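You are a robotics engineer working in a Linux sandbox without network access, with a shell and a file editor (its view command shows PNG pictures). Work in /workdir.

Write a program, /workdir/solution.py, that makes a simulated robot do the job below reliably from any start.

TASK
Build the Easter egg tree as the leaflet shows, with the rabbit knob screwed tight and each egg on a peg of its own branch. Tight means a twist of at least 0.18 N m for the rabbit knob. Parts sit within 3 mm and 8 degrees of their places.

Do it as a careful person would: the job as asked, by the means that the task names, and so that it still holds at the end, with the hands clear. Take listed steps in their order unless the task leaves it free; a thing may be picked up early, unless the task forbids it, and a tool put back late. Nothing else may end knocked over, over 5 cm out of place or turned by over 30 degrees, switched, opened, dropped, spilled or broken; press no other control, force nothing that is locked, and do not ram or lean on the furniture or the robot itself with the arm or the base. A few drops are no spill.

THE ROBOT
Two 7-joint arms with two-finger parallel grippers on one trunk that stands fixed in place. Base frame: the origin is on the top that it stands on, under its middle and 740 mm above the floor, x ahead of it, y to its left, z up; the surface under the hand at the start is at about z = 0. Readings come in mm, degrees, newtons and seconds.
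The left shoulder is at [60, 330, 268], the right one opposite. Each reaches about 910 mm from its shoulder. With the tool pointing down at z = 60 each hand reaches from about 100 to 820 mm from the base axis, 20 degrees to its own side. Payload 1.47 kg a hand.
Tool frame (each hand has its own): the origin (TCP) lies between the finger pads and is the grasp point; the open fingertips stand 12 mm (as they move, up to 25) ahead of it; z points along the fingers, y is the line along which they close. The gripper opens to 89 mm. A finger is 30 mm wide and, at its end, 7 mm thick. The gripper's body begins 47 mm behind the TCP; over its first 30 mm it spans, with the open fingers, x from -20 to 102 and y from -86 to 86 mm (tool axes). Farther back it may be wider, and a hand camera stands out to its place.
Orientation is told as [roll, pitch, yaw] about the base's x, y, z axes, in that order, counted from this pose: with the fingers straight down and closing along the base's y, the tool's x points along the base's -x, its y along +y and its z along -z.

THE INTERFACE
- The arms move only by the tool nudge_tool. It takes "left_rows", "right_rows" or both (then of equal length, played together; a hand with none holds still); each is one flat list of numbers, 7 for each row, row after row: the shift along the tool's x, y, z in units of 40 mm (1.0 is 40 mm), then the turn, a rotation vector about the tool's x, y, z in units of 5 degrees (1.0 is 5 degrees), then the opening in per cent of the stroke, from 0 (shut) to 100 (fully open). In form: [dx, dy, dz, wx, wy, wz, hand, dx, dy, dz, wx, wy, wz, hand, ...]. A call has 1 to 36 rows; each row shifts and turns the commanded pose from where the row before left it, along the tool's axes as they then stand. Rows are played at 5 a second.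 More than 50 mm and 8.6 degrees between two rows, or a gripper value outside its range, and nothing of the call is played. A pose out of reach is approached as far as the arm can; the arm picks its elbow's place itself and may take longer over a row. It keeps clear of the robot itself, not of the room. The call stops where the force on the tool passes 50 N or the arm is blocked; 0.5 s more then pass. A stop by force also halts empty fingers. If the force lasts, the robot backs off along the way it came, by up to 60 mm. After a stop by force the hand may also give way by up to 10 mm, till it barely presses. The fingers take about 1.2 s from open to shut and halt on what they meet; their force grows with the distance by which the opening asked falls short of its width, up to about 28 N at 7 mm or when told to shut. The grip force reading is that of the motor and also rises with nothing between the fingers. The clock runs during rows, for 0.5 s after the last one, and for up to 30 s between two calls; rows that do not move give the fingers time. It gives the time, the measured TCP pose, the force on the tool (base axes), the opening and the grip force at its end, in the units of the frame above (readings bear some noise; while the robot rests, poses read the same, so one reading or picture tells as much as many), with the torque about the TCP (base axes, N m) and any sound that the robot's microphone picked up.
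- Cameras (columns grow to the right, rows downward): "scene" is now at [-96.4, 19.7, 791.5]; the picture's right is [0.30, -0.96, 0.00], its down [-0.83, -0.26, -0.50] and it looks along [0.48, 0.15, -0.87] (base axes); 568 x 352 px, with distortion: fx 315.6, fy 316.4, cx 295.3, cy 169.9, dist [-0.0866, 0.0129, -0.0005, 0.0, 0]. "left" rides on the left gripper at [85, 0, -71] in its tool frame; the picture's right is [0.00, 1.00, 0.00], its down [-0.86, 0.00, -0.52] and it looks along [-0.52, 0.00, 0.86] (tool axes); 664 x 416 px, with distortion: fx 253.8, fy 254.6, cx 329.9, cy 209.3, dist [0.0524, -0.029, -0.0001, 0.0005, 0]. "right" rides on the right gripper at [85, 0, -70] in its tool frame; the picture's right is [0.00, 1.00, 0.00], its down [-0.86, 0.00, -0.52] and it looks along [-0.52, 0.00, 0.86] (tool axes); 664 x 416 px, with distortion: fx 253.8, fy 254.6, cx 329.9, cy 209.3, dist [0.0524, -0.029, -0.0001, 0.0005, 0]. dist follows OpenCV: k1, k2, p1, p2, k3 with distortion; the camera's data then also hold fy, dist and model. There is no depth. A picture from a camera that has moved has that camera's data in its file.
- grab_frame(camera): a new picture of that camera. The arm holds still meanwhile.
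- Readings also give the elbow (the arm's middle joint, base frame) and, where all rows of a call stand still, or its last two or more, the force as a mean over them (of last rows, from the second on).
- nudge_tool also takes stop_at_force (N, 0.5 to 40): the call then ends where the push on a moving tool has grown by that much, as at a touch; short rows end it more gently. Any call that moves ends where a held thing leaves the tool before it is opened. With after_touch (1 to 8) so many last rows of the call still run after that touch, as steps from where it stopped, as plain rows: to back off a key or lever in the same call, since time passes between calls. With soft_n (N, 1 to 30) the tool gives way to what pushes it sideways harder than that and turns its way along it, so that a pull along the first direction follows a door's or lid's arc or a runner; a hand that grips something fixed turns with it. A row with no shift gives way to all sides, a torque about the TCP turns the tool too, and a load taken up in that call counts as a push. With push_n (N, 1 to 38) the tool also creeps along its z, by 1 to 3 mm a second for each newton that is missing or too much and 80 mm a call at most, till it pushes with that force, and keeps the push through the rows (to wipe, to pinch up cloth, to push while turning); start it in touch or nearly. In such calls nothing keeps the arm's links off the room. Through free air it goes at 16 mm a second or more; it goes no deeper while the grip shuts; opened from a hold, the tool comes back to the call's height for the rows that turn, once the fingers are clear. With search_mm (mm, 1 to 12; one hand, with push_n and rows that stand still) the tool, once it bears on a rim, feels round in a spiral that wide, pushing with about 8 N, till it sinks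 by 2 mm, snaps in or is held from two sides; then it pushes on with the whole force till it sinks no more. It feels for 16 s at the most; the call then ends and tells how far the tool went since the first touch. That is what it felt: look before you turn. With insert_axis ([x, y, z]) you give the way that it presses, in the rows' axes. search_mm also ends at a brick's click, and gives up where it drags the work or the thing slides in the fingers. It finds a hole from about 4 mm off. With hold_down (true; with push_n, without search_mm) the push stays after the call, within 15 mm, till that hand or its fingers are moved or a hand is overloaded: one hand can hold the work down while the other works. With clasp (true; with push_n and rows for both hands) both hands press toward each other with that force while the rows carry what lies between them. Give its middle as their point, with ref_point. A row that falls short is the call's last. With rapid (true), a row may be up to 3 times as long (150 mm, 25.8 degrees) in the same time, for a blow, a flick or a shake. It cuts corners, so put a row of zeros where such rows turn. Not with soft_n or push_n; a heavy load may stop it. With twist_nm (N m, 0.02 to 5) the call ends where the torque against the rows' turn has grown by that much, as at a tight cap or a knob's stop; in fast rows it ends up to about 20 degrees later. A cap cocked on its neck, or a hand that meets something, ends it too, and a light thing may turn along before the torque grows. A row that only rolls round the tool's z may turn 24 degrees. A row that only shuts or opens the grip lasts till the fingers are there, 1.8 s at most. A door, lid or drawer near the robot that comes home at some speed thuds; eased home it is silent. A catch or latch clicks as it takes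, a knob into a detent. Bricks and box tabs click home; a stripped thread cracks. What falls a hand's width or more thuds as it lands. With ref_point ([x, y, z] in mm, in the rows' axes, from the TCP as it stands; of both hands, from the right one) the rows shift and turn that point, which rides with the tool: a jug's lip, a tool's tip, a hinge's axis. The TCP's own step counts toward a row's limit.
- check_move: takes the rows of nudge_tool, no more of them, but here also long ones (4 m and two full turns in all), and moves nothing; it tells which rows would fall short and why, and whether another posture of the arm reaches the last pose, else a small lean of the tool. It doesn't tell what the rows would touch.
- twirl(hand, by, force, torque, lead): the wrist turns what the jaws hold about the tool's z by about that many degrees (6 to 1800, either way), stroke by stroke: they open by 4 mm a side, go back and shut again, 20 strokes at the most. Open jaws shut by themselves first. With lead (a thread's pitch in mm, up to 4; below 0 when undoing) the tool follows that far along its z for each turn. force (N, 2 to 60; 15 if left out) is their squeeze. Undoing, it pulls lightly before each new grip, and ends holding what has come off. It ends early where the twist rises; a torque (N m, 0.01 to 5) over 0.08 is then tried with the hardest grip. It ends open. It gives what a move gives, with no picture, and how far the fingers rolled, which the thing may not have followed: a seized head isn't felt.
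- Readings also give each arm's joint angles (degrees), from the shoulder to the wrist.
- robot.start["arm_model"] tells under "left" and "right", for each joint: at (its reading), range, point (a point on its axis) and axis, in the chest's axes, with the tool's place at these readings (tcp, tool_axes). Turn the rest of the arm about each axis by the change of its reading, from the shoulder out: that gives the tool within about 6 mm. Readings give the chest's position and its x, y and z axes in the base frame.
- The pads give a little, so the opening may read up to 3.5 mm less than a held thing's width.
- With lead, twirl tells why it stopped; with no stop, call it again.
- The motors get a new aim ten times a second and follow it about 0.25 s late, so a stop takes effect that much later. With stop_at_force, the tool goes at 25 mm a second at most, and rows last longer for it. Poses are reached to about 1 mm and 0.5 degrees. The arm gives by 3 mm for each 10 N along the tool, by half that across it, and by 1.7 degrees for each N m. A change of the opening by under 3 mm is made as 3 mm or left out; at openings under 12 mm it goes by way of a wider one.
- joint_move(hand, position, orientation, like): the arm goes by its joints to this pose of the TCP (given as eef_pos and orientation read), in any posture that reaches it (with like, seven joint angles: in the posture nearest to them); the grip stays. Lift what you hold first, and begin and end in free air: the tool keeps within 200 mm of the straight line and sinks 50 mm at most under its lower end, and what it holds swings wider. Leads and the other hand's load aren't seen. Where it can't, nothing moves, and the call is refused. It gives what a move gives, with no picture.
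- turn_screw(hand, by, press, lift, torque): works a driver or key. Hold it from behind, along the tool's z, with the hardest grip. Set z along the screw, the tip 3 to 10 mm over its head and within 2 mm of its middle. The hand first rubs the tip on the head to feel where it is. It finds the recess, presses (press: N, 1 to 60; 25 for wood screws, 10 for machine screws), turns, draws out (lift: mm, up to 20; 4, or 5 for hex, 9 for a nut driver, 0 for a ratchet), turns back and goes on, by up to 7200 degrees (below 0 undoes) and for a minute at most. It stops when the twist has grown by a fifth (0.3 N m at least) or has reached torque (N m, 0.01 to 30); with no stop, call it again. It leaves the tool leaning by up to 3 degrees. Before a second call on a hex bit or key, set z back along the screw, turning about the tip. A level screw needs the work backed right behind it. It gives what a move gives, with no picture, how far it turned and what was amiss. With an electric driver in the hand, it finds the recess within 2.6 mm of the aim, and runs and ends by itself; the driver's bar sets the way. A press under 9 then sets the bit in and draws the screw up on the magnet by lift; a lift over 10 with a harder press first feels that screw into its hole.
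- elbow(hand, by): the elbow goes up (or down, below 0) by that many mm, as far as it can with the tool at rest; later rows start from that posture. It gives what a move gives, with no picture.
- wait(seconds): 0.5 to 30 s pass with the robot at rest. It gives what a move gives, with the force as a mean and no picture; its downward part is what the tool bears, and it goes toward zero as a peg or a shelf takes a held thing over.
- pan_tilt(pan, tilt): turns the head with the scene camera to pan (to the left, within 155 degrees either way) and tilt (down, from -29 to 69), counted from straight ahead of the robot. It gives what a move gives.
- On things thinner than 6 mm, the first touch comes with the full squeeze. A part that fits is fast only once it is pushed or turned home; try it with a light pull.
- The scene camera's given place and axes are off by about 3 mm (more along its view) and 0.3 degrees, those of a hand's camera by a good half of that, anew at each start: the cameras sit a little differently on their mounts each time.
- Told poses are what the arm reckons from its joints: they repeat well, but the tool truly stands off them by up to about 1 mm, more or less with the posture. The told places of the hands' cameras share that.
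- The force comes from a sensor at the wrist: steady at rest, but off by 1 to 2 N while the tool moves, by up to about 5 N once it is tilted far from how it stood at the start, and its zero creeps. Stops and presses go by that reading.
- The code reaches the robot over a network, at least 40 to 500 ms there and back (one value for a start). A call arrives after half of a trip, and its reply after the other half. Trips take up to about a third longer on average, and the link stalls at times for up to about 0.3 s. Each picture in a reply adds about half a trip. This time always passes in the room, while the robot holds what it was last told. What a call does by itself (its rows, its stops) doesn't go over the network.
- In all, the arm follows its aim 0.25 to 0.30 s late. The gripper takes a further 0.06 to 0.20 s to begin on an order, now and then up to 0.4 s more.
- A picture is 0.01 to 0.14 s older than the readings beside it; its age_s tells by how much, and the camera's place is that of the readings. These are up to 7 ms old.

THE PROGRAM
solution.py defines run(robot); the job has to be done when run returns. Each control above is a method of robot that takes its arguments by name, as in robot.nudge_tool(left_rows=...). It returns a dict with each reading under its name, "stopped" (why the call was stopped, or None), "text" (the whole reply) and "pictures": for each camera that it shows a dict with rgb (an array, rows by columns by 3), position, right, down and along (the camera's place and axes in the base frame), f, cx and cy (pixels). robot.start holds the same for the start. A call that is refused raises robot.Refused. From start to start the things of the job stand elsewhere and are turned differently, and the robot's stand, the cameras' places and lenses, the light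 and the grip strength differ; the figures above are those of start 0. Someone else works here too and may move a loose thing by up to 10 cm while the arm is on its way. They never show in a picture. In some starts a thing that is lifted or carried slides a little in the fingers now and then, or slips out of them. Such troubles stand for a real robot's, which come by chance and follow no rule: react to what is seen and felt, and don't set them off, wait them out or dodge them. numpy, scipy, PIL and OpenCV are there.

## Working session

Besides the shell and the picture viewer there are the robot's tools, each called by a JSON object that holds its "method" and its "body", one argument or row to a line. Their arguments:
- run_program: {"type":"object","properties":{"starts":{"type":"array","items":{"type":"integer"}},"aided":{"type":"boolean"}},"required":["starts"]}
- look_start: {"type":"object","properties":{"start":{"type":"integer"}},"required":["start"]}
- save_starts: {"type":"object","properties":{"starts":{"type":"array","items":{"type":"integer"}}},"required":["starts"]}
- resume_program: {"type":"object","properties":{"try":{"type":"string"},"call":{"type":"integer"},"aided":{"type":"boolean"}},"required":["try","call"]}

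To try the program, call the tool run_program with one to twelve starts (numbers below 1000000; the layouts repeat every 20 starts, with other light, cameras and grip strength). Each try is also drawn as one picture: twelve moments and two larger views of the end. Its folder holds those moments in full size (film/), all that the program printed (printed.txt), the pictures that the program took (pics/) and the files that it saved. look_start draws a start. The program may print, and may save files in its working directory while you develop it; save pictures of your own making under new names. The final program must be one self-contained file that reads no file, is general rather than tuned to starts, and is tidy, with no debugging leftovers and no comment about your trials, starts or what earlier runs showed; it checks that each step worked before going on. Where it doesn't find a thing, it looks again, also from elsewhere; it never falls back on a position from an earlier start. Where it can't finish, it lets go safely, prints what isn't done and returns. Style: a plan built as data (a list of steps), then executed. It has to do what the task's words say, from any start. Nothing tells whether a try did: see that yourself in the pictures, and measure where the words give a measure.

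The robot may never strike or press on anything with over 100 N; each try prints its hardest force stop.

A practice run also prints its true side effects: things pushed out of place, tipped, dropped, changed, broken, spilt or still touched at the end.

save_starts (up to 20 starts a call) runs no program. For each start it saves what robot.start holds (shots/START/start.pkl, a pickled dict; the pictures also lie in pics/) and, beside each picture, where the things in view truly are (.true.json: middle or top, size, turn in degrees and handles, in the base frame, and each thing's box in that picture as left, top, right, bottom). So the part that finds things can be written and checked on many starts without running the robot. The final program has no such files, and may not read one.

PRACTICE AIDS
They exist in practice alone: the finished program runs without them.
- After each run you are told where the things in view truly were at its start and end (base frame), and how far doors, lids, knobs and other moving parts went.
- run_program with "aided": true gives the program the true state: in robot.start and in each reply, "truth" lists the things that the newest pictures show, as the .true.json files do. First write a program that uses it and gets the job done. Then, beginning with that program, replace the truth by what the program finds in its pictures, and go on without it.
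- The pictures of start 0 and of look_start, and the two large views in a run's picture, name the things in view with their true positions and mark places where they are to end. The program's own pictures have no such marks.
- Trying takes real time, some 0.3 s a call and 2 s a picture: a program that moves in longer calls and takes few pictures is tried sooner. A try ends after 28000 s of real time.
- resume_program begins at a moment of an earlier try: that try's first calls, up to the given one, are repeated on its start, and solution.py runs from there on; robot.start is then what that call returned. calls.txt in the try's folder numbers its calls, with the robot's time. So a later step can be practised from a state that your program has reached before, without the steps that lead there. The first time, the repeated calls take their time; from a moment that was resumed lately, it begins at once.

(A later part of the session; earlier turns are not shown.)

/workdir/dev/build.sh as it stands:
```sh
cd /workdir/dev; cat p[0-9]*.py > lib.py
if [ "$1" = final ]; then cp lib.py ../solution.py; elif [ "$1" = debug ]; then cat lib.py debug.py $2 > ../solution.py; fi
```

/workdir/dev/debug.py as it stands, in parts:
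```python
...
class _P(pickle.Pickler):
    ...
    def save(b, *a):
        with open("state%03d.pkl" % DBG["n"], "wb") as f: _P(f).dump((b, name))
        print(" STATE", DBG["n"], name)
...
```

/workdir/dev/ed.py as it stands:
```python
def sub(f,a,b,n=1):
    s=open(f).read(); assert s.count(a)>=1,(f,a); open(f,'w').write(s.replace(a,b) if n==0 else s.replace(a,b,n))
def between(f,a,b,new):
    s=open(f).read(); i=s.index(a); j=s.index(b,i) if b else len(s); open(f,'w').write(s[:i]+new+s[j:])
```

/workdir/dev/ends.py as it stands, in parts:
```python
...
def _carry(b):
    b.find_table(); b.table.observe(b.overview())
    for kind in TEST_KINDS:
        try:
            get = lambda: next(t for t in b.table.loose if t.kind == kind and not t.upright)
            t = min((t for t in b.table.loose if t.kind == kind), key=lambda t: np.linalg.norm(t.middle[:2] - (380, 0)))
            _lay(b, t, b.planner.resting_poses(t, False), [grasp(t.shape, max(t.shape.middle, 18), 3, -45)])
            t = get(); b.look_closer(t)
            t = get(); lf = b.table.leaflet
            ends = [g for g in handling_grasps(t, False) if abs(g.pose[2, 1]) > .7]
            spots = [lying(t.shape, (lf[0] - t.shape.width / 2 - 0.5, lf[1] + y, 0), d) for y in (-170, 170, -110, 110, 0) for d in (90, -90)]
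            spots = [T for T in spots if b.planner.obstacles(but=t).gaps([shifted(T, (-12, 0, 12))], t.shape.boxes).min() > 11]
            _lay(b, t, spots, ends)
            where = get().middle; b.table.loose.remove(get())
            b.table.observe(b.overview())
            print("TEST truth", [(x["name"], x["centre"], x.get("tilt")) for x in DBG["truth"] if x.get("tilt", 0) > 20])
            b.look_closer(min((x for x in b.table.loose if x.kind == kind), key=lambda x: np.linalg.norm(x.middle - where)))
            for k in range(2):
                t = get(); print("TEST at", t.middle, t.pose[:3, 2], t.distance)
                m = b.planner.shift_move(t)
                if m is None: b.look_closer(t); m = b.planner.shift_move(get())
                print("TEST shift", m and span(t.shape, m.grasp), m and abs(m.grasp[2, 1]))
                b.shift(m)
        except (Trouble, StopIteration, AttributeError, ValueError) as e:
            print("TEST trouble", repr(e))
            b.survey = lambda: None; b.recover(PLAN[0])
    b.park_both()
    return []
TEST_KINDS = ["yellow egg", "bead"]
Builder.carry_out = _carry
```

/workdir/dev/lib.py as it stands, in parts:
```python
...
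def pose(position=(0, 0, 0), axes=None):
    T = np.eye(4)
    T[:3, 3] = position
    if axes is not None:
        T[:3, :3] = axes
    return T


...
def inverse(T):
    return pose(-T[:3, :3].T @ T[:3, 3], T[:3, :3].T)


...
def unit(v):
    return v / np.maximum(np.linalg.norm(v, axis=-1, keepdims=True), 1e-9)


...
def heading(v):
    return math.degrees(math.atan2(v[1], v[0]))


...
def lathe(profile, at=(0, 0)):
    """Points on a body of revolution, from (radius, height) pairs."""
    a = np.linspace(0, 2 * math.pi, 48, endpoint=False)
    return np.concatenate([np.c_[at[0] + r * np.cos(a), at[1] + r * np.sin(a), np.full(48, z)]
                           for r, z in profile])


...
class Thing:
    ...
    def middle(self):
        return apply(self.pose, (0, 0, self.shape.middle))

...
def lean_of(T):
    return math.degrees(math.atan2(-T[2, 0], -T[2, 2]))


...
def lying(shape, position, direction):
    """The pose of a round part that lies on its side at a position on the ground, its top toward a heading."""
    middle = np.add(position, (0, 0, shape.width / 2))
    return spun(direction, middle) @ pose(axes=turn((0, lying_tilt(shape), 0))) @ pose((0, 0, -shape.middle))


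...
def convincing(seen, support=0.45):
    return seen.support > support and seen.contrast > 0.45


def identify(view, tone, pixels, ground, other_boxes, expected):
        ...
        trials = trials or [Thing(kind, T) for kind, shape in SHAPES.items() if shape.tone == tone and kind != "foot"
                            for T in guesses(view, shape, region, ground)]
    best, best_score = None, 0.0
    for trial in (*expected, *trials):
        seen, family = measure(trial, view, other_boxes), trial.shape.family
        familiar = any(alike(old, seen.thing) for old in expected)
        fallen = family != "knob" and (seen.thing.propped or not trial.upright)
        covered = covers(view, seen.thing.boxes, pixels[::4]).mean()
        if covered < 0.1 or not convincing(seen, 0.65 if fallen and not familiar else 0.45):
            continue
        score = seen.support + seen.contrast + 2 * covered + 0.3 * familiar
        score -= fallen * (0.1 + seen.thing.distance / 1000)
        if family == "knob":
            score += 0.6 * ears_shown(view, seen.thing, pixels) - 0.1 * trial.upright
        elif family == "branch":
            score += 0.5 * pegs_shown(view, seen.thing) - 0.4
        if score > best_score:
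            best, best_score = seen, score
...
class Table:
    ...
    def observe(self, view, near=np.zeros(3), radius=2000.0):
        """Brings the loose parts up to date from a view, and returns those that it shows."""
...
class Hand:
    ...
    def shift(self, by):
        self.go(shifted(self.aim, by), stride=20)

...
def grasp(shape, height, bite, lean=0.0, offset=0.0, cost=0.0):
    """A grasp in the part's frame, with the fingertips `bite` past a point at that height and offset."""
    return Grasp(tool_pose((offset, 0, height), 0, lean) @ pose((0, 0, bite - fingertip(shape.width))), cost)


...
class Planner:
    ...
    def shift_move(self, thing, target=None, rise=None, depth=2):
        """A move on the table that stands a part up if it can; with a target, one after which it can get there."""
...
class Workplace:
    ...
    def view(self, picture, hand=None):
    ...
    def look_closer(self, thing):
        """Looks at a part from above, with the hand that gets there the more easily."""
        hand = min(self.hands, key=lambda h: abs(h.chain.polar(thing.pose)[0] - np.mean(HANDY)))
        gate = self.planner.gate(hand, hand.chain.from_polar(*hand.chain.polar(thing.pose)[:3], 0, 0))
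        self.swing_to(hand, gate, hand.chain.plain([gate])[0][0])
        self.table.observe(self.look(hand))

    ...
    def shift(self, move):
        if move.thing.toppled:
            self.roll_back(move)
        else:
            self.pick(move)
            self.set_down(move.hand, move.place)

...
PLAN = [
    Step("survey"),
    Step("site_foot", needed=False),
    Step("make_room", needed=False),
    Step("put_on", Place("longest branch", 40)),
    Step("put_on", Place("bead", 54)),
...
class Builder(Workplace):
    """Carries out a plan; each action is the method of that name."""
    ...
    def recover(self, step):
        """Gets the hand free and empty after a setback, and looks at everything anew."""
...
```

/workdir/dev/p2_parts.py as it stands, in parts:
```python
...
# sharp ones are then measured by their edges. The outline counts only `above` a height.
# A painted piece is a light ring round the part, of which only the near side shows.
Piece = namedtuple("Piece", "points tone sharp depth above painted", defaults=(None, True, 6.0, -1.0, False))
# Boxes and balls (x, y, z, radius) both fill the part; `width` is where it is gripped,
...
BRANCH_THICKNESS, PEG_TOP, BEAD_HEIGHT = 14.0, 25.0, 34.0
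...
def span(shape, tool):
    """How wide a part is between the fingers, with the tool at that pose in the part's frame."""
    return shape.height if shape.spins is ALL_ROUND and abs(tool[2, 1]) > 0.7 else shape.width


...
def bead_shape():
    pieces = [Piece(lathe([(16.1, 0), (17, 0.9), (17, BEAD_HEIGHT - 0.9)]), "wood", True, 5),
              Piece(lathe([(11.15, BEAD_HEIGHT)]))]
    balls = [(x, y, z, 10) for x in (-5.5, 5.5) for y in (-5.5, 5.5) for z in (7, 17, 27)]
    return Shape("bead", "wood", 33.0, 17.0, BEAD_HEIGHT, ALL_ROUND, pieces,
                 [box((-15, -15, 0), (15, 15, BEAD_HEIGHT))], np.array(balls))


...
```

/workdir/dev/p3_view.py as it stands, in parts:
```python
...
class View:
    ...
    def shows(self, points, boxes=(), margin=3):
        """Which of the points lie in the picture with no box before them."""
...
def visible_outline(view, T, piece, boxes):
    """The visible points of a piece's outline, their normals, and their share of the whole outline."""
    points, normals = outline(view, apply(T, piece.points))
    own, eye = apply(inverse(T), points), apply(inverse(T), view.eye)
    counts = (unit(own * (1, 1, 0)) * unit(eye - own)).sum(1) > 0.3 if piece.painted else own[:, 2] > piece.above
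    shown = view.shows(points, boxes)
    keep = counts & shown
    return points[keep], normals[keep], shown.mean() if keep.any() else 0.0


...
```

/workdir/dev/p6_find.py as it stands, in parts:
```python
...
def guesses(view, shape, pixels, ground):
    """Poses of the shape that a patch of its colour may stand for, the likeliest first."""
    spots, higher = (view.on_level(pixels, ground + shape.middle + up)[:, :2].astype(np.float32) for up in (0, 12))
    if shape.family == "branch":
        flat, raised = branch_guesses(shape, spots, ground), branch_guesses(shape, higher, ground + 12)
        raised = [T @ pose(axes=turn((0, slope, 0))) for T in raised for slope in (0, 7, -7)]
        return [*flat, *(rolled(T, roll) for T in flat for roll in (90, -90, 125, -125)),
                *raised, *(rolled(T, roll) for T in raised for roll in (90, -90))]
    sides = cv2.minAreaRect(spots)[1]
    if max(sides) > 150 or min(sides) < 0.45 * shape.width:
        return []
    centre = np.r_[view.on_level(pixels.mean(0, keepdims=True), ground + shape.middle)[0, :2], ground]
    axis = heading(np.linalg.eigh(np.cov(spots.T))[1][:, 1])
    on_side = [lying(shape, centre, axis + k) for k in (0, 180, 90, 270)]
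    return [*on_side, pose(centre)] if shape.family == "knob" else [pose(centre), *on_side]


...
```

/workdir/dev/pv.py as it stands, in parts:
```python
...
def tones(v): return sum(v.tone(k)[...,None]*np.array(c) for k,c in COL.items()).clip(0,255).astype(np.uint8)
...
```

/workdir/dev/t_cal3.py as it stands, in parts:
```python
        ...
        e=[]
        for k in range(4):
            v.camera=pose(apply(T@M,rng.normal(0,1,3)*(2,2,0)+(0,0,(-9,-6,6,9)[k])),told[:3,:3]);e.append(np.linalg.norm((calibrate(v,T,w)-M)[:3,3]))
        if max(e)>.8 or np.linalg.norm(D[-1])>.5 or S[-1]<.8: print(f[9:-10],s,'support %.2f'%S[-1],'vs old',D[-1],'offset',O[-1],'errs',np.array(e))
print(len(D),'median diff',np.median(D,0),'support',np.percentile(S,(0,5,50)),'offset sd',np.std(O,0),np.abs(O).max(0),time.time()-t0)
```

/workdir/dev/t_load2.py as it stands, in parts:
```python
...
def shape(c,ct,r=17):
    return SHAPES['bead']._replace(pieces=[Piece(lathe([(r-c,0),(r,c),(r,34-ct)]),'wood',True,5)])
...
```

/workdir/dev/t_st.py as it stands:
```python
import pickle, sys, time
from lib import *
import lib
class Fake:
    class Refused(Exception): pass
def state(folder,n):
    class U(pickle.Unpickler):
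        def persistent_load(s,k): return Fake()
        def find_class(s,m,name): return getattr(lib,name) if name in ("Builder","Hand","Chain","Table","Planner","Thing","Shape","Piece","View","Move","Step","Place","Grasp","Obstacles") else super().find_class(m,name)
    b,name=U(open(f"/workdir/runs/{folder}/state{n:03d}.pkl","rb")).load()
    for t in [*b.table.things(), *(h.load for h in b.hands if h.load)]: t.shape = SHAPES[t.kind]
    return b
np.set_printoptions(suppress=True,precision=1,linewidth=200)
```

```bash
cd /workdir/dev; cat > /tmp/e.py <<'E'
from ed import *
sub('ends.py','''            b.survey = lambda: None; b.recover(PLAN[0])''','''            b.recover(PLAN[0])''')
sub('ends.py','''Builder.carry_out = _carry''','''Builder.carry_out = _carry
Builder.survey = lambda b: None''')
sub('ends.py','''            b.look_closer(min((x for x in b.table.loose if x.kind == kind), key=lambda x: np.linalg.norm(x.middle - where)))
            for k in range(2):
                t = get(); print("TEST at", t.middle, t.pose[:3, 2], t.distance)
                m = b.planner.shift_move(t)
                if m is None: b.look_closer(t); m = b.planner.shift_move(get())
                print("TEST shift", m and span(t.shape, m.grasp), m and abs(m.grasp[2, 1]))
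                b.shift(m)
''','''            for k in range(4):
                t = min((x for x in b.table.loose if x.kind == kind), key=lambda x: np.linalg.norm(x.middle - where)); print("TEST at", t.middle, t.pose[:3, 2], t.distance)
                m = b.planner.shift_move(t)
                if m is None: b.look_closer(t); continue
                print("TEST shift", span(t.shape, m.grasp), abs(m.grasp[2, 1]))
                try: b.shift(m)
                except Trouble as e: print("TEST trouble", e); b.recover(PLAN[0]); continue
                where = b.table.loose[-1].middle
                if b.table.loose[-1].upright: break
''')
E
PYTHONPATH=.:$PYTHONPATH python3 /tmp/e.py; sh build.sh debug ends.py
```

```text
(no output)
```

{"method": "run_program", "body": {
  "starts": [96,143],
  "aided": true
}}

```text
start 96: the program ran to its end; ended at 157 s after 61 calls; force stops 0; side effects: none; picture: runs/041_start96/film.png
truly, at the start (base frame, mm): egg tree foot middle [383.0, -145.0, 105.0], turned -92.0 degrees; longest branch middle [298.0, 144.0, 13.0], turned 0.0 degrees; wooden bead middle [341.0, -286.0, 17.0], turned -174.0 degrees; pink peg egg middle [230.0, -177.0, 25.0], turned 115.0 degrees; pink peg egg middle [256.0, -350.0, 25.0], turned 28.0 degrees; long branch middle [551.0, 261.0, 13.0], turned 15.0 degrees; wooden bead middle [200.0, -462.0, 17.0], turned -134.0 degrees; blue peg egg middle [331.0, -468.0, 25.0], turned -53.0 degrees; blue peg egg middle [403.0, -396.0, 25.0], turned 72.0 degrees; short branch middle [380.0, 70.0, 13.0], turned 9.0 degrees; wooden bead middle [493.0, -360.0, 17.0], turned 119.0 degrees; yellow peg egg middle [468.0, -293.0, 25.0], turned 55.0 degrees; yellow peg egg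 middle [467.0, -581.0, 25.0], turned 42.0 degrees; shortest branch middle [430.0, -2.0, 13.0], turned -13.0 degrees; purple peg egg middle [392.0, -551.0, 25.0], turned 46.0 degrees; purple peg egg middle [588.0, -529.0, 25.0], turned 29.0 degrees
truly, at the end (base frame, mm): egg tree foot middle [383.0, -145.0, 105.0], turned -92.0 degrees; longest branch middle [298.0, 144.0, 13.0], turned 0.0 degrees; wooden bead middle [521.0, 32.0, 16.0], turned -180.0 degrees; pink peg egg middle [230.0, -177.0, 25.0], turned 115.0 degrees; pink peg egg middle [256.0, -350.0, 25.0], turned 28.0 degrees; long branch middle [551.0, 261.0, 13.0], turned 15.0 degrees; wooden bead middle [200.0, -462.0, 17.0], turned -134.0 degrees; blue peg egg middle [331.0, -468.0, 25.0], turned -53.0 degrees; blue peg egg middle [403.0, -396.0, 25.0], turned 72.0 degrees; short branch middle [380.0, 70.0, 13.0], turned 9.0 degrees; wooden bead middle [181.0, 14.0, 17.0], turned -166.0 degrees; yellow peg egg middle [468.0, -293.0, 25.0], turned 55.0 degrees; yellow peg egg middle [467.0, -581.0, 25.0], turned 42.0 degrees; shortest branch middle [430.0, -2.0, 13.0], turned -13.0 degrees; purple peg egg middle [392.0, -551.0, 25.0], turned 46.0 degrees; purple peg egg middle [588.0, -529.0, 25.0], turned 29.0 degrees
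TEST lay yellow egg False
TEST trouble StopIteration()
TEST lay bead True
TEST lay bead True
TEST truth [('wooden bead', [521.0, 32.0, 16.0], 90), ('rabbit knob', [651.0, -426.0, 15.0], 92)]
TEST at [518.46  32.65  17.  ] [0. 0. 1.] 1232.0782937278389
TEST shift 33.0 0.0
TEST trouble the bead is not where it was seen
TEST at [ 493.47 -360.28   17.  ] [0. 0. 1.] 316.17205606935346
TEST shift 33.0 0.0
0 steps done; t=156 cpu=18

start 143: the program ran to its end; ended at 148 s after 62 calls; force stops 0; side effects: none; picture: runs/041_start143/film.png
truly, at the start (base frame, mm): egg tree foot middle [282.0, 106.0, 105.0], turned 94.0 degrees; longest branch middle [389.0, 312.0, 13.0], turned 0.0 degrees; wooden bead middle [315.0, -87.0, 17.0], turned -93.0 degrees; pink peg egg middle [220.0, -151.0, 25.0], turned -4.0 degrees; pink peg egg middle [434.0, -119.0, 25.0], turned -157.0 degrees; long branch middle [415.0, 502.0, 13.0], turned 161.0 degrees; wooden bead middle [448.0, -318.0, 17.0], turned 115.0 degrees; blue peg egg middle [115.0, -184.0, 25.0], turned 121.0 degrees; blue peg egg middle [414.0, 125.0, 25.0], turned 175.0 degrees; short branch middle [393.0, 253.0, 13.0], turned -8.0 degrees; wooden bead middle [359.0, -371.0, 17.0], turned 47.0 degrees; yellow peg egg middle [370.0, -273.0, 25.0], turned 175.0 degrees; yellow peg egg middle [493.0, -56.0, 25.0], turned 88.0 degrees; shortest branch middle [279.0, 387.0, 13.0], turned -23.0 degrees; purple peg egg middle [414.0, 37.0, 25.0], turned 126.0 degrees; purple peg egg middle [121.0, -101.0, 25.0], turned -152.0 degrees
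truly, at the end (base frame, mm): egg tree foot middle [282.0, 106.0, 105.0], turned 94.0 degrees; longest branch middle [389.0, 312.0, 13.0], turned 0.0 degrees; wooden bead middle [521.0, 45.0, 16.0], turned 0.0 degrees; pink peg egg middle [220.0, -151.0, 25.0], turned -4.0 degrees; pink peg egg middle [434.0, -119.0, 25.0], turned -157.0 degrees; long branch middle [415.0, 502.0, 13.0], turned 161.0 degrees; wooden bead middle [405.0, -185.0, 17.0], turned 130.0 degrees; blue peg egg middle [115.0, -184.0, 25.0], turned 121.0 degrees; blue peg egg middle [414.0, 125.0, 25.0], turned 175.0 degrees; short branch middle [393.0, 253.0, 13.0], turned -8.0 degrees; wooden bead middle [359.0, -371.0, 17.0], turned 47.0 degrees; yellow peg egg middle [370.0, -273.0, 25.0], turned 175.0 degrees; yellow peg egg middle [493.0, -56.0, 25.0], turned 88.0 degrees; shortest branch middle [279.0, 387.0, 13.0], turned -23.0 degrees; purple peg egg middle [414.0, 37.0, 25.0], turned 126.0 degrees; purple peg egg middle [121.0, -101.0, 25.0], turned -152.0 degrees
TEST lay yellow egg False
TEST trouble StopIteration()
TEST lay bead True
TEST lay bead True
TEST truth [('wooden bead', [521.0, 45.0, 16.0], 90)]
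TEST at [511.86  45.73  17.  ] [0. 0. 1.] 1232.8923765796255
TEST shift 33.0 0.0
TEST trouble the bead is not where it was seen
TEST at [ 447.67 -318.35   17.  ] [0. 0. 1.] 396.25269297021663
TEST shift 33.0 0.0
0 steps done; t=148 cpu=17
```

```bash
cd /workdir/dev; for r in 96 143; do echo == $r; grep "seen\|TEST\|PICK\| L #\|n=2  p.*w=[345]" ../runs/041_start$r/log.txt | sed 's/\(pink\|blue\|purple\|longest\|long\|shortest\|short\|rabbit\) [^;]*;\?//g; s/F=.*w=/w=/; s/q=.*//' | cut -c1-200; done
```

```text
== 96
   seen    yellow egg 468.0 -291.4;     bead 341.9 -285.0; bead 494.4 -358.8
   seen yellow egg 467.3 -293.9;   bead 492.1 -360.6;  bead 339.9 -286.6
   seen    yellow egg 467.3 -293.9; yellow egg 466.8 -579.1;   bead 200.4 -460.8; bead 339.9 -286.6; bead 492.1 -360.6
   seen   yellow egg 467.3 -293.9; yellow egg 466.8 -579.1;     bead 339.9 -286.6; bead 492.1 -360.6;   
TEST lay yellow egg False
TEST trouble StopIteration()
TEST lay bead True
 PICK #5 t=15 bead [ 340. -287.   17.] left c=5.3 off=-15 lean=-45 roll=-10>-29 J3=43 aside=60 to [230.  24.  32.]
   seen    yellow egg 468.3 -293.1; bead 493.5 -360.3; bead 340.8 -286.1
  #12 t=34 nudge l n=2  p=[336.9, -271.3, 34.4] o=[0.3, 45.1, 105.3] w=33.6 
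 L #15 load s=0.75 n=116 k=245 moved [ 1.9 -0.   0.2 -0.   0.4 -0. ] err [0.9 0.  0.2] tilt 88 vs 89.5
  #17 t=53 nudge l n=2  p=[230.5, 24.0, 34.0] o=[-0.4, -45.4, 90.3] w=48.3 
   seen   yellow egg 468.3 -293.1;    bead 230.0 41.3 lying; bead 200.4 -460.8;  yellow egg 466.8 -579.1;  bead 493.5 -360.3
TEST lay bead True
 PICK #22 t=64 bead [230.  41.  16.] right c=8.6 off=20 lean=45 roll=-66>-38 J3=-0 aside=60 to [513.  30.  34.]
   seen bead 235.8 39.5 lying;  
  #29 t=80 nudge r n=2  p=[235.6, 39.9, 35.8] o=[-0.1, 0.0, 179.8] w=34.0 
 L #32 load s=0.92 n=57 k=1 moved [ 0.2  0.5  0.3  0.1  0.  -0. ] err [ 0.5 -1.5 -0.5] tilt 90 vs 90.1
  #34 t=92 nudge r n=2  p=[513.2, 30.9, 33.6] o=[0.1, 29.8, -179.9] w=49.6 
   seen   yellow egg 468.3 -293.1; yellow egg 466.8 -579.1;       bead 493.5 -360.3; bead 518.5 32.6; bead 455.7 -568.9 lying;  
TEST truth [('wooden bead', [521.0, 32.0, 16.0], 90), ('
TEST at [518.46  32.65  17.  ] [0. 0. 1.] 1232.0782937278389
TEST shift 33.0 0.0
 PICK #39 t=101 bead [518.  33.  17.] left c=5.1 off=0 lean=-0 roll=-132>-127 J3=0 aside=60 to [205. -35.  35.]
   seen  
TEST trouble the bead is not where it was seen
   seen   
TEST at [ 493.47 -360.28   17.  ] [0. 0. 1.] 316.17205606935346
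TEST shift 33.0 0.0
 PICK #44 t=112 bead [ 493. -360.   17.] right c=1.3 off=0 lean=-0 roll=-11>-11 J3=40 aside=60 to [180.  15.  35.]
   seen  yellow egg 467.2 -293.3; bead 492.1 -360.1; 
  #53 t=134 nudge r n=2  p=[493.0, -360.7, 35.2] o=[0.1, 0.0, 165.1] w=33.6 
 L #56 load s=0.89 n=100 k=1 moved [-0.2 -0.1  0.6  0.1 -0.1 -0. ] err [-1.  -0.1 -0.5] tilt 0 vs 0.3
  #58 t=149 nudge r n=2  p=[181.1, 14.9, 35.7] o=[-0.1, 0.3, -120.1] w=48.3 
== 143
   seen     yellow egg 368.5 -271.5; yellow egg 491.0 -55.3;        bead 357.8 -369.0; bead 446.5 -316.1; bead 314.2 -86.4
   seen   yellow egg 493.3 -56.8;     bead 315.4 -87.3;  
   seen   yellow egg 369.9 -273.5; yellow egg 492.8 -56.6;   bead 315.0 -87.8; bead 358.4 -371.6; bead 447.7 -318.4
   seen     yellow egg 369.9 -273.5; yellow egg 492.8 -56.6;      bead 358.4 -371.6; bead 315.0 -87.8; bead 447.7 -318.4; 
TEST lay yellow egg False
TEST trouble StopIteration()
TEST lay bead True
 PICK #6 t=18 bead [315. -88.  17.] left c=4.8 off=-15 lean=-45 roll=-78>-64 J3=-0 aside=60 to [347. -99.  32.]
   seen  yellow egg 369.9 -273.0;  bead 315.4 -87.1
  #13 t=35 nudge l n=2  p=[326.3, -76.4, 32.6] o=[0.0, 45.0, 44.7] w=32.4 
 L #16 load s=0.73 n=116 k=245 moved [ 1.9  0.   1.  -0.  -0.3 -0. ] err [ 0.2 -0.2  0. ] tilt 90 vs 90.1
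  #18 t=50 nudge l n=2  p=[347.5, -98.9, 34.5] o=[0.1, -44.8, 60.0] w=48.3 
   seen    yellow egg 492.6 -56.8; yellow egg 369.9 -273.0;    bead 354.7 -85.5 lying; bead 447.7 -318.4; bead 358.4 -371.6
TEST lay bead True
 PICK #23 t=61 bead [355. -85.  16.] left c=8.2 off=20 lean=45 roll=25>32 J3=-0 aside=60 to [513.  45.  34.]
   seen   bead 359.4 -88.9 lying;  yellow egg 493.2 -56.0
  #31 t=80 nudge l n=2  p=[359.6, -89.0, 36.3] o=[-0.2, 0.2, 150.2] w=34.0 
 L #34 load s=0.96 n=53 k=1 moved [ 0.1  0.4 -0.2  0.   0.   0.1] err [ 0.9 -0.4  0.4] tilt 90 vs 90.0
  #36 t=90 nudge l n=2  p=[514.0, 44.8, 34.6] o=[-0.1, 29.9, 179.9] w=49.7 
   seen     yellow egg 369.9 -273.0; yellow egg 493.2 -56.0;      bead 358.4 -371.6; bead 447.7 -318.4; bead 511.9 45.7; 
TEST truth [('wooden bead', [521.0, 45.0, 16.0], 90)]
TEST at [511.86  45.73  17.  ] [0. 0. 1.] 1232.8923765796255
TEST shift 33.0 0.0
 PICK #41 t=100 bead [512.  46.  17.] right c=1.0 off=0 lean=-0 roll=140>141 J3=-0 aside=60 to [430. -35.  35.]
   seen yellow egg 492.7 -56.5;   
TEST trouble the bead is not where it was seen
   seen yellow egg 492.7 -56.5;  
TEST at [ 447.67 -318.35   17.  ] [0. 0. 1.] 396.25269297021663
TEST shift 33.0 0.0
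 PICK #46 t=110 bead [ 448. -318.   17.] right c=0.5 off=0 lean=-0 roll=28>22 J3=-0 aside=60 to [ 405. -185.   35.]
   seen yellow egg 370.0 -272.8;  bead 448.0 -317.5; bead 358.5 -370.9
  #54 t=130 nudge r n=2  p=[448.5, -316.9, 35.6] o=[0.2, 0.0, -150.2] w=34.0 
 L #57 load s=0.81 n=104 k=1 moved [-0.4  0.   0.2  0.  -0.3  0. ] err [ 0.3  0.6 -0.3] tilt 1 vs 0.5
  #59 t=140 nudge r n=2  p=[405.3, -184.7, 35.6] o=[0.0, -0.1, -134.8] w=47.5 
```

```bash
cd /workdir/dev; grep picture ../runs/041_start96/log.txt | tr '\n' ' '; grep picture ../runs/041_start143/log.txt | tr '\n' ' '; cat > /tmp/a.py <<'E'
from pv import *
import lib
_m=lib.measure
def m(thing,view,boxes,reach=10.):
    s=_m(thing,view,boxes,reach)
    if thing.kind=='bead' and thing.middle[0]>480 and abs(thing.middle[1])<100: print('   trial',thing.middle,thing.pose[:3,2],'->',s.thing.middle,s.thing.pose[:3,2],'sup %.2f col %.2f con %.2f share %.2f'%s[1:],round(s.thing.distance))
    return s
lib.measure=m
rows=[]
for run,n in (('041_start96',43),('041_start143',45)):
    v,tb,s=view(run,n);print(run,[(t['centre'],t['yaw']) for t in s['truth'] if 'bead' in t['name']]);tb.observe(v)
    rows.append(np.hstack([(255*(v.rgb/255)**.8).astype(np.uint8),tones(v)]))
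Image.fromarray(np.vstack(rows)).save('/workdir/pics/z.png')
E
PYTHONPATH=.:$PYTHONPATH timeout 100 python3 /tmp/a.py
```

```text
  #5 picture scene   #9 picture left   #15 picture left   #22 picture right   #26 picture right   #32 picture right   #39 picture scene   #43 picture left   #44 picture left   #50 picture right   #56 picture right   #6 picture scene   #10 picture left   #16 picture left   #23 picture right   #28 picture left   #34 picture left   #41 picture scene   #45 picture right   #46 picture right   #51 picture right   #57 picture right 041_start96 [([521.0, 32.0, 16.0], -180.0), ([493.0, -360.0, 17.0], 119.0)]
   trial [518.5  32.6  17. ] [0. 0. 1.] -> [514.9  31.5  17. ] [0. 0. 1.] sup 0.18 col 0.74 con 0.66 share 1.00 177
   trial [519.4  32.5  17. ] [0. 0. 1.] -> [516.7  31.6  17. ] [0. 0. 1.] sup 0.21 col 0.73 con 0.64 share 1.00 178
   trial [519.4  32.5  16.5] [0.6 0.8 0. ] -> [520.5  31.8  16.5] [0.3 1.  0. ] sup 0.33 col 0.93 con 0.87 share 1.00 179
   trial [519.4  32.5  16.5] [-0.6 -0.8  0. ] -> [521.2  31.   16.5] [-0.1 -1.   0. ] sup 0.38 col 0.97 con 0.95 share 1.00 179
   trial [519.4  32.5  16.5] [-0.8  0.6  0. ] -> [519.1  34.7  16.5] [-0.8  0.6  0. ] sup 0.27 col 0.69 con 0.53 share 1.00 179
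   trial [519.4  32.5  16.5] [ 0.8 -0.6  0. ] -> [518.3  33.5  16.5] [ 0.7 -0.7  0. ] sup 0.19 col 0.70 con 0.50 share 1.00 179
   trial [518.5  32.6  17. ] [0. 0. 1.] -> [514.9  31.5  17. ] [0. 0. 1.] sup 0.18 col 0.74 con 0.66 share 1.00 177
041_start143 [([521.0, 45.0, 16.0], 0.0), ([448.0, -318.0, 17.0], 115.0), ([359.0, -371.0, 17.0], 47.0)]
   trial [511.9  45.7  17. ] [0. 0. 1.] -> [511.7  44.6  17. ] [0. 0. 1.] sup 0.26 col 0.68 con 0.59 share 1.00 178
   trial [519.5  44.7  17. ] [0. 0. 1.] -> [516.3  44.5  17. ] [0. 0. 1.] sup 0.20 col 0.70 con 0.61 share 1.00 186
   trial [519.5  44.7  16.5] [-0.9 -0.5  0. ] -> [519.6  43.6  16.5] [-0.9 -0.5  0. ] sup 0.22 col 0.64 con 0.47 share 1.00 187
   trial [519.5  44.7  16.5] [0.9 0.5 0. ] -> [519.5  45.1  16.5] [0.8 0.5 0. ] sup 0.19 col 0.68 con 0.50 share 1.00 187
   trial [519.5  44.7  16.5] [ 0.5 -0.9  0. ] -> [520.3  44.9  16.5] [ 0.1 -1.   0. ] sup 0.38 col 1.00 con 0.99 share 1.00 187
   trial [519.5  44.7  16.5] [-0.5  0.9  0. ] -> [519.9  46.   16.5] [-0.1  1.   0. ] sup 0.56 col 0.98 con 0.97 share 1.00 187
   trial [511.9  45.7  17. ] [0. 0. 1.] -> [511.7  44.6  17. ] [0. 0. 1.] sup 0.26 col 0.68 con 0.59 share 1.00 178
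```

View /workdir/pics/z.png

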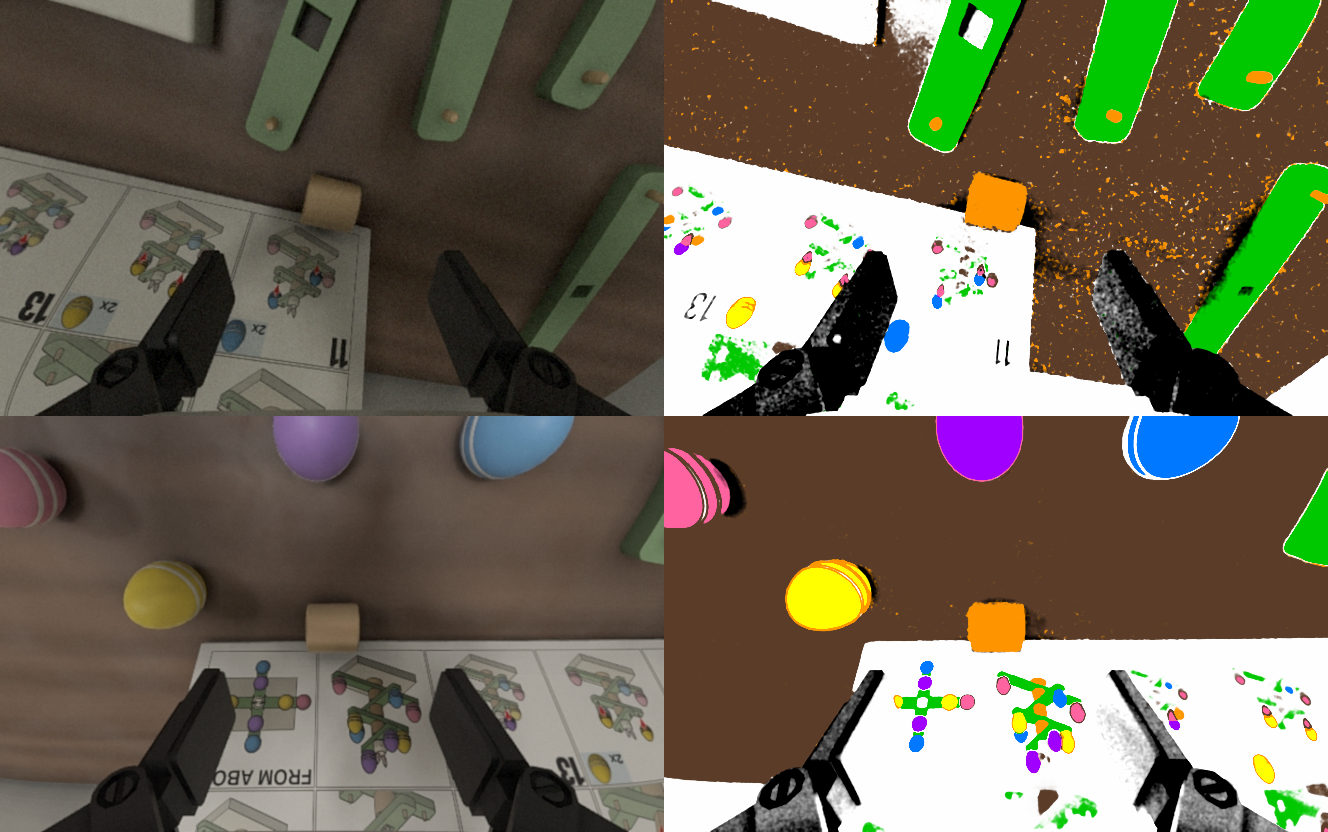

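```bash
cd /workdir/dev; cat > /tmp/e.py <<'E'
from ed import *
sub('p6_find.py','''    sides = cv2.minAreaRect(spots)[1]
''','''    _, sides, edge = cv2.minAreaRect(spots)
''')
sub('p6_find.py','''    axis = heading(np.linalg.eigh(np.cov(spots.T))[1][:, 1])
''','''    axis = edge if shape.family == "bead" else heading(np.linalg.eigh(np.cov(spots.T))[1][:, 1])
''')
sub('p2_parts.py','''# A painted piece is a light ring round the part, of which only the near side shows.
Piece = namedtuple("Piece", "points tone sharp depth above painted", defaults=(None, True, 6.0, -1.0, False))''','''# A painted piece is a light ring round the part, of which only the near side shows; a hole shows only from over it.
Piece = namedtuple("Piece", "points tone sharp depth above painted hole",
                   defaults=(None, True, 6.0, -1.0, False, False))''')
sub('p2_parts.py','''Piece(lathe([(11.15, BEAD_HEIGHT)]))]''','''Piece(lathe([(11.15, BEAD_HEIGHT)]), hole=True)]''')
sub('p3_view.py','''    keep = counts & shown
''','''    keep = counts & shown & (unit(eye - own)[:, 2] > (0.1 if piece.hole else -2))
''')
E
PYTHONPATH=.:$PYTHONPATH python3 /tmp/e.py; sh build.sh; PYTHONPATH=.:$PYTHONPATH timeout 100 python3 /tmp/a.py
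```

```text
041_start96 [([521.0, 32.0, 16.0], -180.0), ([493.0, -360.0, 17.0], 119.0)]
   trial [518.5  32.6  17. ] [0. 0. 1.] -> [514.9  31.5  17. ] [0. 0. 1.] sup 0.18 col 0.74 con 0.66 share 1.00 177
   trial [519.4  32.5  17. ] [0. 0. 1.] -> [516.7  31.6  17. ] [0. 0. 1.] sup 0.21 col 0.73 con 0.64 share 1.00 178
   trial [519.4  32.5  16.5] [1.  0.1 0. ] -> [522.1  31.8  16.5] [1. 0. 0.] sup 0.45 col 0.73 con 0.60 share 1.00 179
   trial [519.4  32.5  16.5] [-1.  -0.1  0. ] -> [522.4  31.8  16.5] [-1. -0.  0.] sup 0.45 col 0.73 con 0.61 share 1.00 179
   trial [519.4  32.5  16.5] [-0.1  1.   0. ] -> [520.7  32.2  16.5] [0. 1. 0.] sup 0.89 col 1.00 con 0.99 share 1.00 179
041_start143 [([521.0, 45.0, 16.0], 0.0), ([448.0, -318.0, 17.0], 115.0), ([359.0, -371.0, 17.0], 47.0)]
   trial [511.9  45.7  17. ] [0. 0. 1.] -> [511.7  44.6  17. ] [0. 0. 1.] sup 0.26 col 0.68 con 0.59 share 1.00 178
   trial [519.5  44.7  17. ] [0. 0. 1.] -> [516.3  44.5  17. ] [0. 0. 1.] sup 0.20 col 0.70 con 0.61 share 1.00 186
   trial [519.5  44.7  16.5] [0. 1. 0.] -> [520.7  44.7  16.5] [-0.  1.  0.] sup 0.62 col 1.00 con 0.99 share 1.00 187
   trial [519.5  44.7  16.5] [-0. -1.  0.] -> [520.7  44.   16.5] [ 0. -1.  0.] sup 0.66 col 1.00 con 0.99 share 1.00 187
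   trial [519.5  44.7  16.5] [-1.  0.  0.] -> [523.8  45.7  16.5] [-1.  0.  0.] sup 0.29 col 0.71 con 0.57 share 1.00 187
   trial [519.5  44.7  16.5] [ 1. -0.  0.] -> [523.   45.9  16.5] [1. 0. 0.] sup 0.32 col 0.72 con 0.57 share 1.00 187
```

```bash
cd /workdir/dev; cat > /tmp/e.py <<'E'
from ed import *
sub('p6_find.py','''        if covered < 0.1 or not convincing(seen, 0.65 if fallen and not familiar else 0.45):
''','''        doubtful = fallen and not familiar and (family == "branch" or seen.contrast < 0.9)
        if covered < 0.1 or not convincing(seen, 0.65 if doubtful else 0.45):
''')
sub('ends.py','''3, -45)])''','''3, -55)])''')
E
PYTHONPATH=.:$PYTHONPATH python3 /tmp/e.py; sh build.sh; export OMP_NUM_THREADS=1 OPENBLAS_NUM_THREADS=1; timeout 500 python3 t_reg.py 020,021 reg8.txt; cat > /tmp/cmp.py <<'E'
import sys
a,b=(set(l for l in open(f) if ' ok ' not in l and ' MISS ' not in l) for f in sys.argv[1:3])
print('gone');print(''.join(sorted(a-b)[:30]));print('new');print(''.join(sorted(b-a)[:30]))
E
python3 /tmp/cmp.py reg7.txt reg8.txt; cat > /tmp/b.py <<'E'
from t_st import *
import lib
def desc(m): return m and f"{m.hand.side[0]} c={m.cost:.1f} span={span(m.thing.shape,m.grasp)} lean={lean_of(m.pick):.0f}>{lean_of(m.place):.0f} up={(m.place@inverse(m.grasp))[2,2]>.9}"
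b=state('038_start96',417);P=b.planner
egg=[t for t in b.table.loose if t.kind=='yellow egg'][0]
rng=np.random.default_rng(0)
for k in range(14):
    p=(rng.uniform(150,480),rng.uniform(50,450)*(1 if k%2 else -1)-150*(k%2==0),0);d=rng.uniform(0,360);o=[]
    for tilt in (90,99):
        lib.lying_tilt=lambda s:tilt
        egg.pose=lying(egg.shape,p,d);o.append(desc(P.shift_move(egg)))
    print(np.array(p),round(d),o)
E
PYTHONPATH=.:$PYTHONPATH timeout 300 python3 /tmp/b.py
```

```text
417 [(('bead', 'MISS'), 1), (('bead', 'ok'), 176), (('branch', 'MISS'), 5), (('branch', 'NEARMISS'), 1), (('branch', 'ok'), 181), (('egg', 'EXTRA'), 1), (('egg', 'MISS'), 7), (('egg', 'WRONG'), 1), (('egg', 'ok'), 788), (('foot', 'MOVED'), 3), (('knob', 'EXTRA'), 3), (('knob', 'MISS'), 2), (('knob', 'NEARMISS'), 3), (('knob', 'ok'), 94)]
gone

new

[ 360.2 -307.9    0. ] 15 ['r c=6.9 span=50.0 lean=15>-0 up=False', 'r c=6.9 span=50.0 lean=15>-0 up=False']
[155.5 375.3   0. ] 329 ['r c=4.6 span=38.0 lean=-55>35 up=True', 'r c=5.0 span=38.0 lean=44>-55 up=True']
[ 350.2 -491.8    0. ] 196 ['r c=6.9 span=38.0 lean=-55>35 up=True', 'r c=3.7 span=38.0 lean=11>11 up=False']
[458.6 376.3   0. ] 1 ['l c=3.4 span=38.0 lean=35>-55 up=True', 'l c=3.9 span=38.0 lean=44>-55 up=True']
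[ 432.9 -213.4    0. ] 263 [None, None]
[208.  395.3   0. ] 195 ['l c=5.9 span=38.0 lean=20>20 up=False', 'r c=7.5 span=50.0 lean=-30>-0 up=False']
[ 248.9 -369.1    0. ] 10 ['r c=3.2 span=38.0 lean=35>-55 up=True', 'r c=3.4 span=38.0 lean=44>-55 up=True']
[191.  318.2   0. ] 233 ['r c=5.7 span=50.0 lean=15>0 up=False', 'r c=5.8 span=50.0 lean=15>0 up=False']
[ 353.1 -353.5    0. ] 359 ['r c=4.8 span=38.0 lean=-0>-0 up=False', 'r c=8.6 span=38.0 lean=44>-55 up=True']
[473.7 324.2   0. ] 234 ['l c=2.8 span=38.0 lean=35>-55 up=True', 'l c=3.3 span=38.0 lean=44>-55 up=True']
[ 377.2 -355.6    0. ] 49 ['r c=2.4 span=38.0 lean=-0>-0 up=False', 'r c=2.1 span=38.0 lean=-9>-9 up=False']
[388.1 260.1   0. ] 112 ['l c=5.1 span=38.0 lean=35>-55 up=True', 'l c=5.2 span=38.0 lean=44>-55 up=True']
[ 310.3 -555.8    0. ] 336 ['r c=3.3 span=38.0 lean=35>-55 up=True', 'r c=4.4 span=38.0 lean=39>-60 up=True']
[268.1 278.6   0. ] 116 ['r c=1.4 span=38.0 lean=-0>-0 up=False', 'r c=1.0 span=38.0 lean=-9>-9 up=False']
```

```bash
cd /workdir/dev; ls; cat build.sh; cat pl.sh; sh build.sh final; wc -l ../solution.py; python3 t_unused.py; awk 'length>120' p[0-9]*.py
```

```text
_r.py
base.py
bias3.pkl
build.sh
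catch.pkl
debug.py
det3.txt
det4.txt
det5.txt
det_new.txt
det_old.txt
drop.py
drop2.py
drop3.py
e1.py
e2.py
e3.py
e4.py
e5.py
e6.py
e7.py
e8.py
e9.py
ed.py
eggs.pkl
ends.py
final_v1.py
lg.sh
lib.py
m.py
mo.py
old1
old10
old2
old3
old4
old5
old6
old7
old8
old9
oldlib.py
p0_head.py
p1_geom.py
p2_parts.py
p3_view.py
p4_hand.py
p5_arm.py
p6_find.py
p7_robot.py
p8_plan.py
p90_cell.py
p91_job.py
pl.sh
plan_a.txt
plan_all.txt
plan_b.txt
pv.py
r.py
r2.py
reg0.txt
reg1.txt
reg2.txt
reg3.txt
reg4.txt
reg5.txt
reg6.txt
reg7.txt
reg8.txt
res.sh
t_arm.py
t_bias.py
t_bias2.py
t_bias3.py
t_cal.py
t_cal2.py
t_cal3.py
t_catch.py
t_col.py
t_col2.py
t_det.py
t_det2.py
t_dim.py
t_dim2.py
t_dim3.py
t_dir.py
t_egg.py
t_egg2.py
t_egg3.py
t_egg4.py
t_egg5.py
t_ex.py
t_fing.py
t_fing2.py
t_fit.py
t_foot.py
t_half.py
t_halt.py
t_id.py
t_id2.py
t_k.py
t_k2.py
t_k3.py
t_kin.py
t_kn.py
t_leaf.py
t_leaf2.py
t_load.py
t_load2.py
t_map.py
t_mv.py
t_pegs.py
t_plan.py
t_pole.py
t_prop.py
t_prop2.py
t_prop3.py
t_reg.py
t_rel.py
t_show.py
t_slide.py
t_st.py
t_tree.py
t_tree2.py
t_unused.py
t_up.py
t_wall.py
t_why.py
t_x.py
tools.py
vt.py
why.py
cd /workdir/dev; cat p[0-9]*.py > lib.py
if [ "$1" = final ]; then cp lib.py ../solution.py; elif [ "$1" = debug ]; then cat lib.py debug.py $2 > ../solution.py; fi
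cd /workdir/dev; sh build.sh; export OMP_NUM_THREADS=1 OPENBLAS_NUM_THREADS=1
timeout 560 python3 t_plan.py 0 1 2 3 4 5 6 7 8 9 > plan_a.txt 2>&1 &
timeout 560 python3 t_plan.py 10 11 12 13 14 15 16 17 18 19 > plan_b.txt 2>&1; wait
cat plan_a.txt plan_b.txt | sed 's/rabbit //; s/ aside=60//; s/J3=-\?0 //; s/\.\]/]/g; s/\. / /g'
2251 ../solution.py
long identify 31
long bring_home 29
undefined top kind
undefined top colour
unknown attrs set()
```

```bash
cd /workdir/dev; cp ../solution.py final_v2.py; (nohup sh pl.sh > plan_new.txt 2>&1 &) ; sleep 1; echo started
```

```text
started
```

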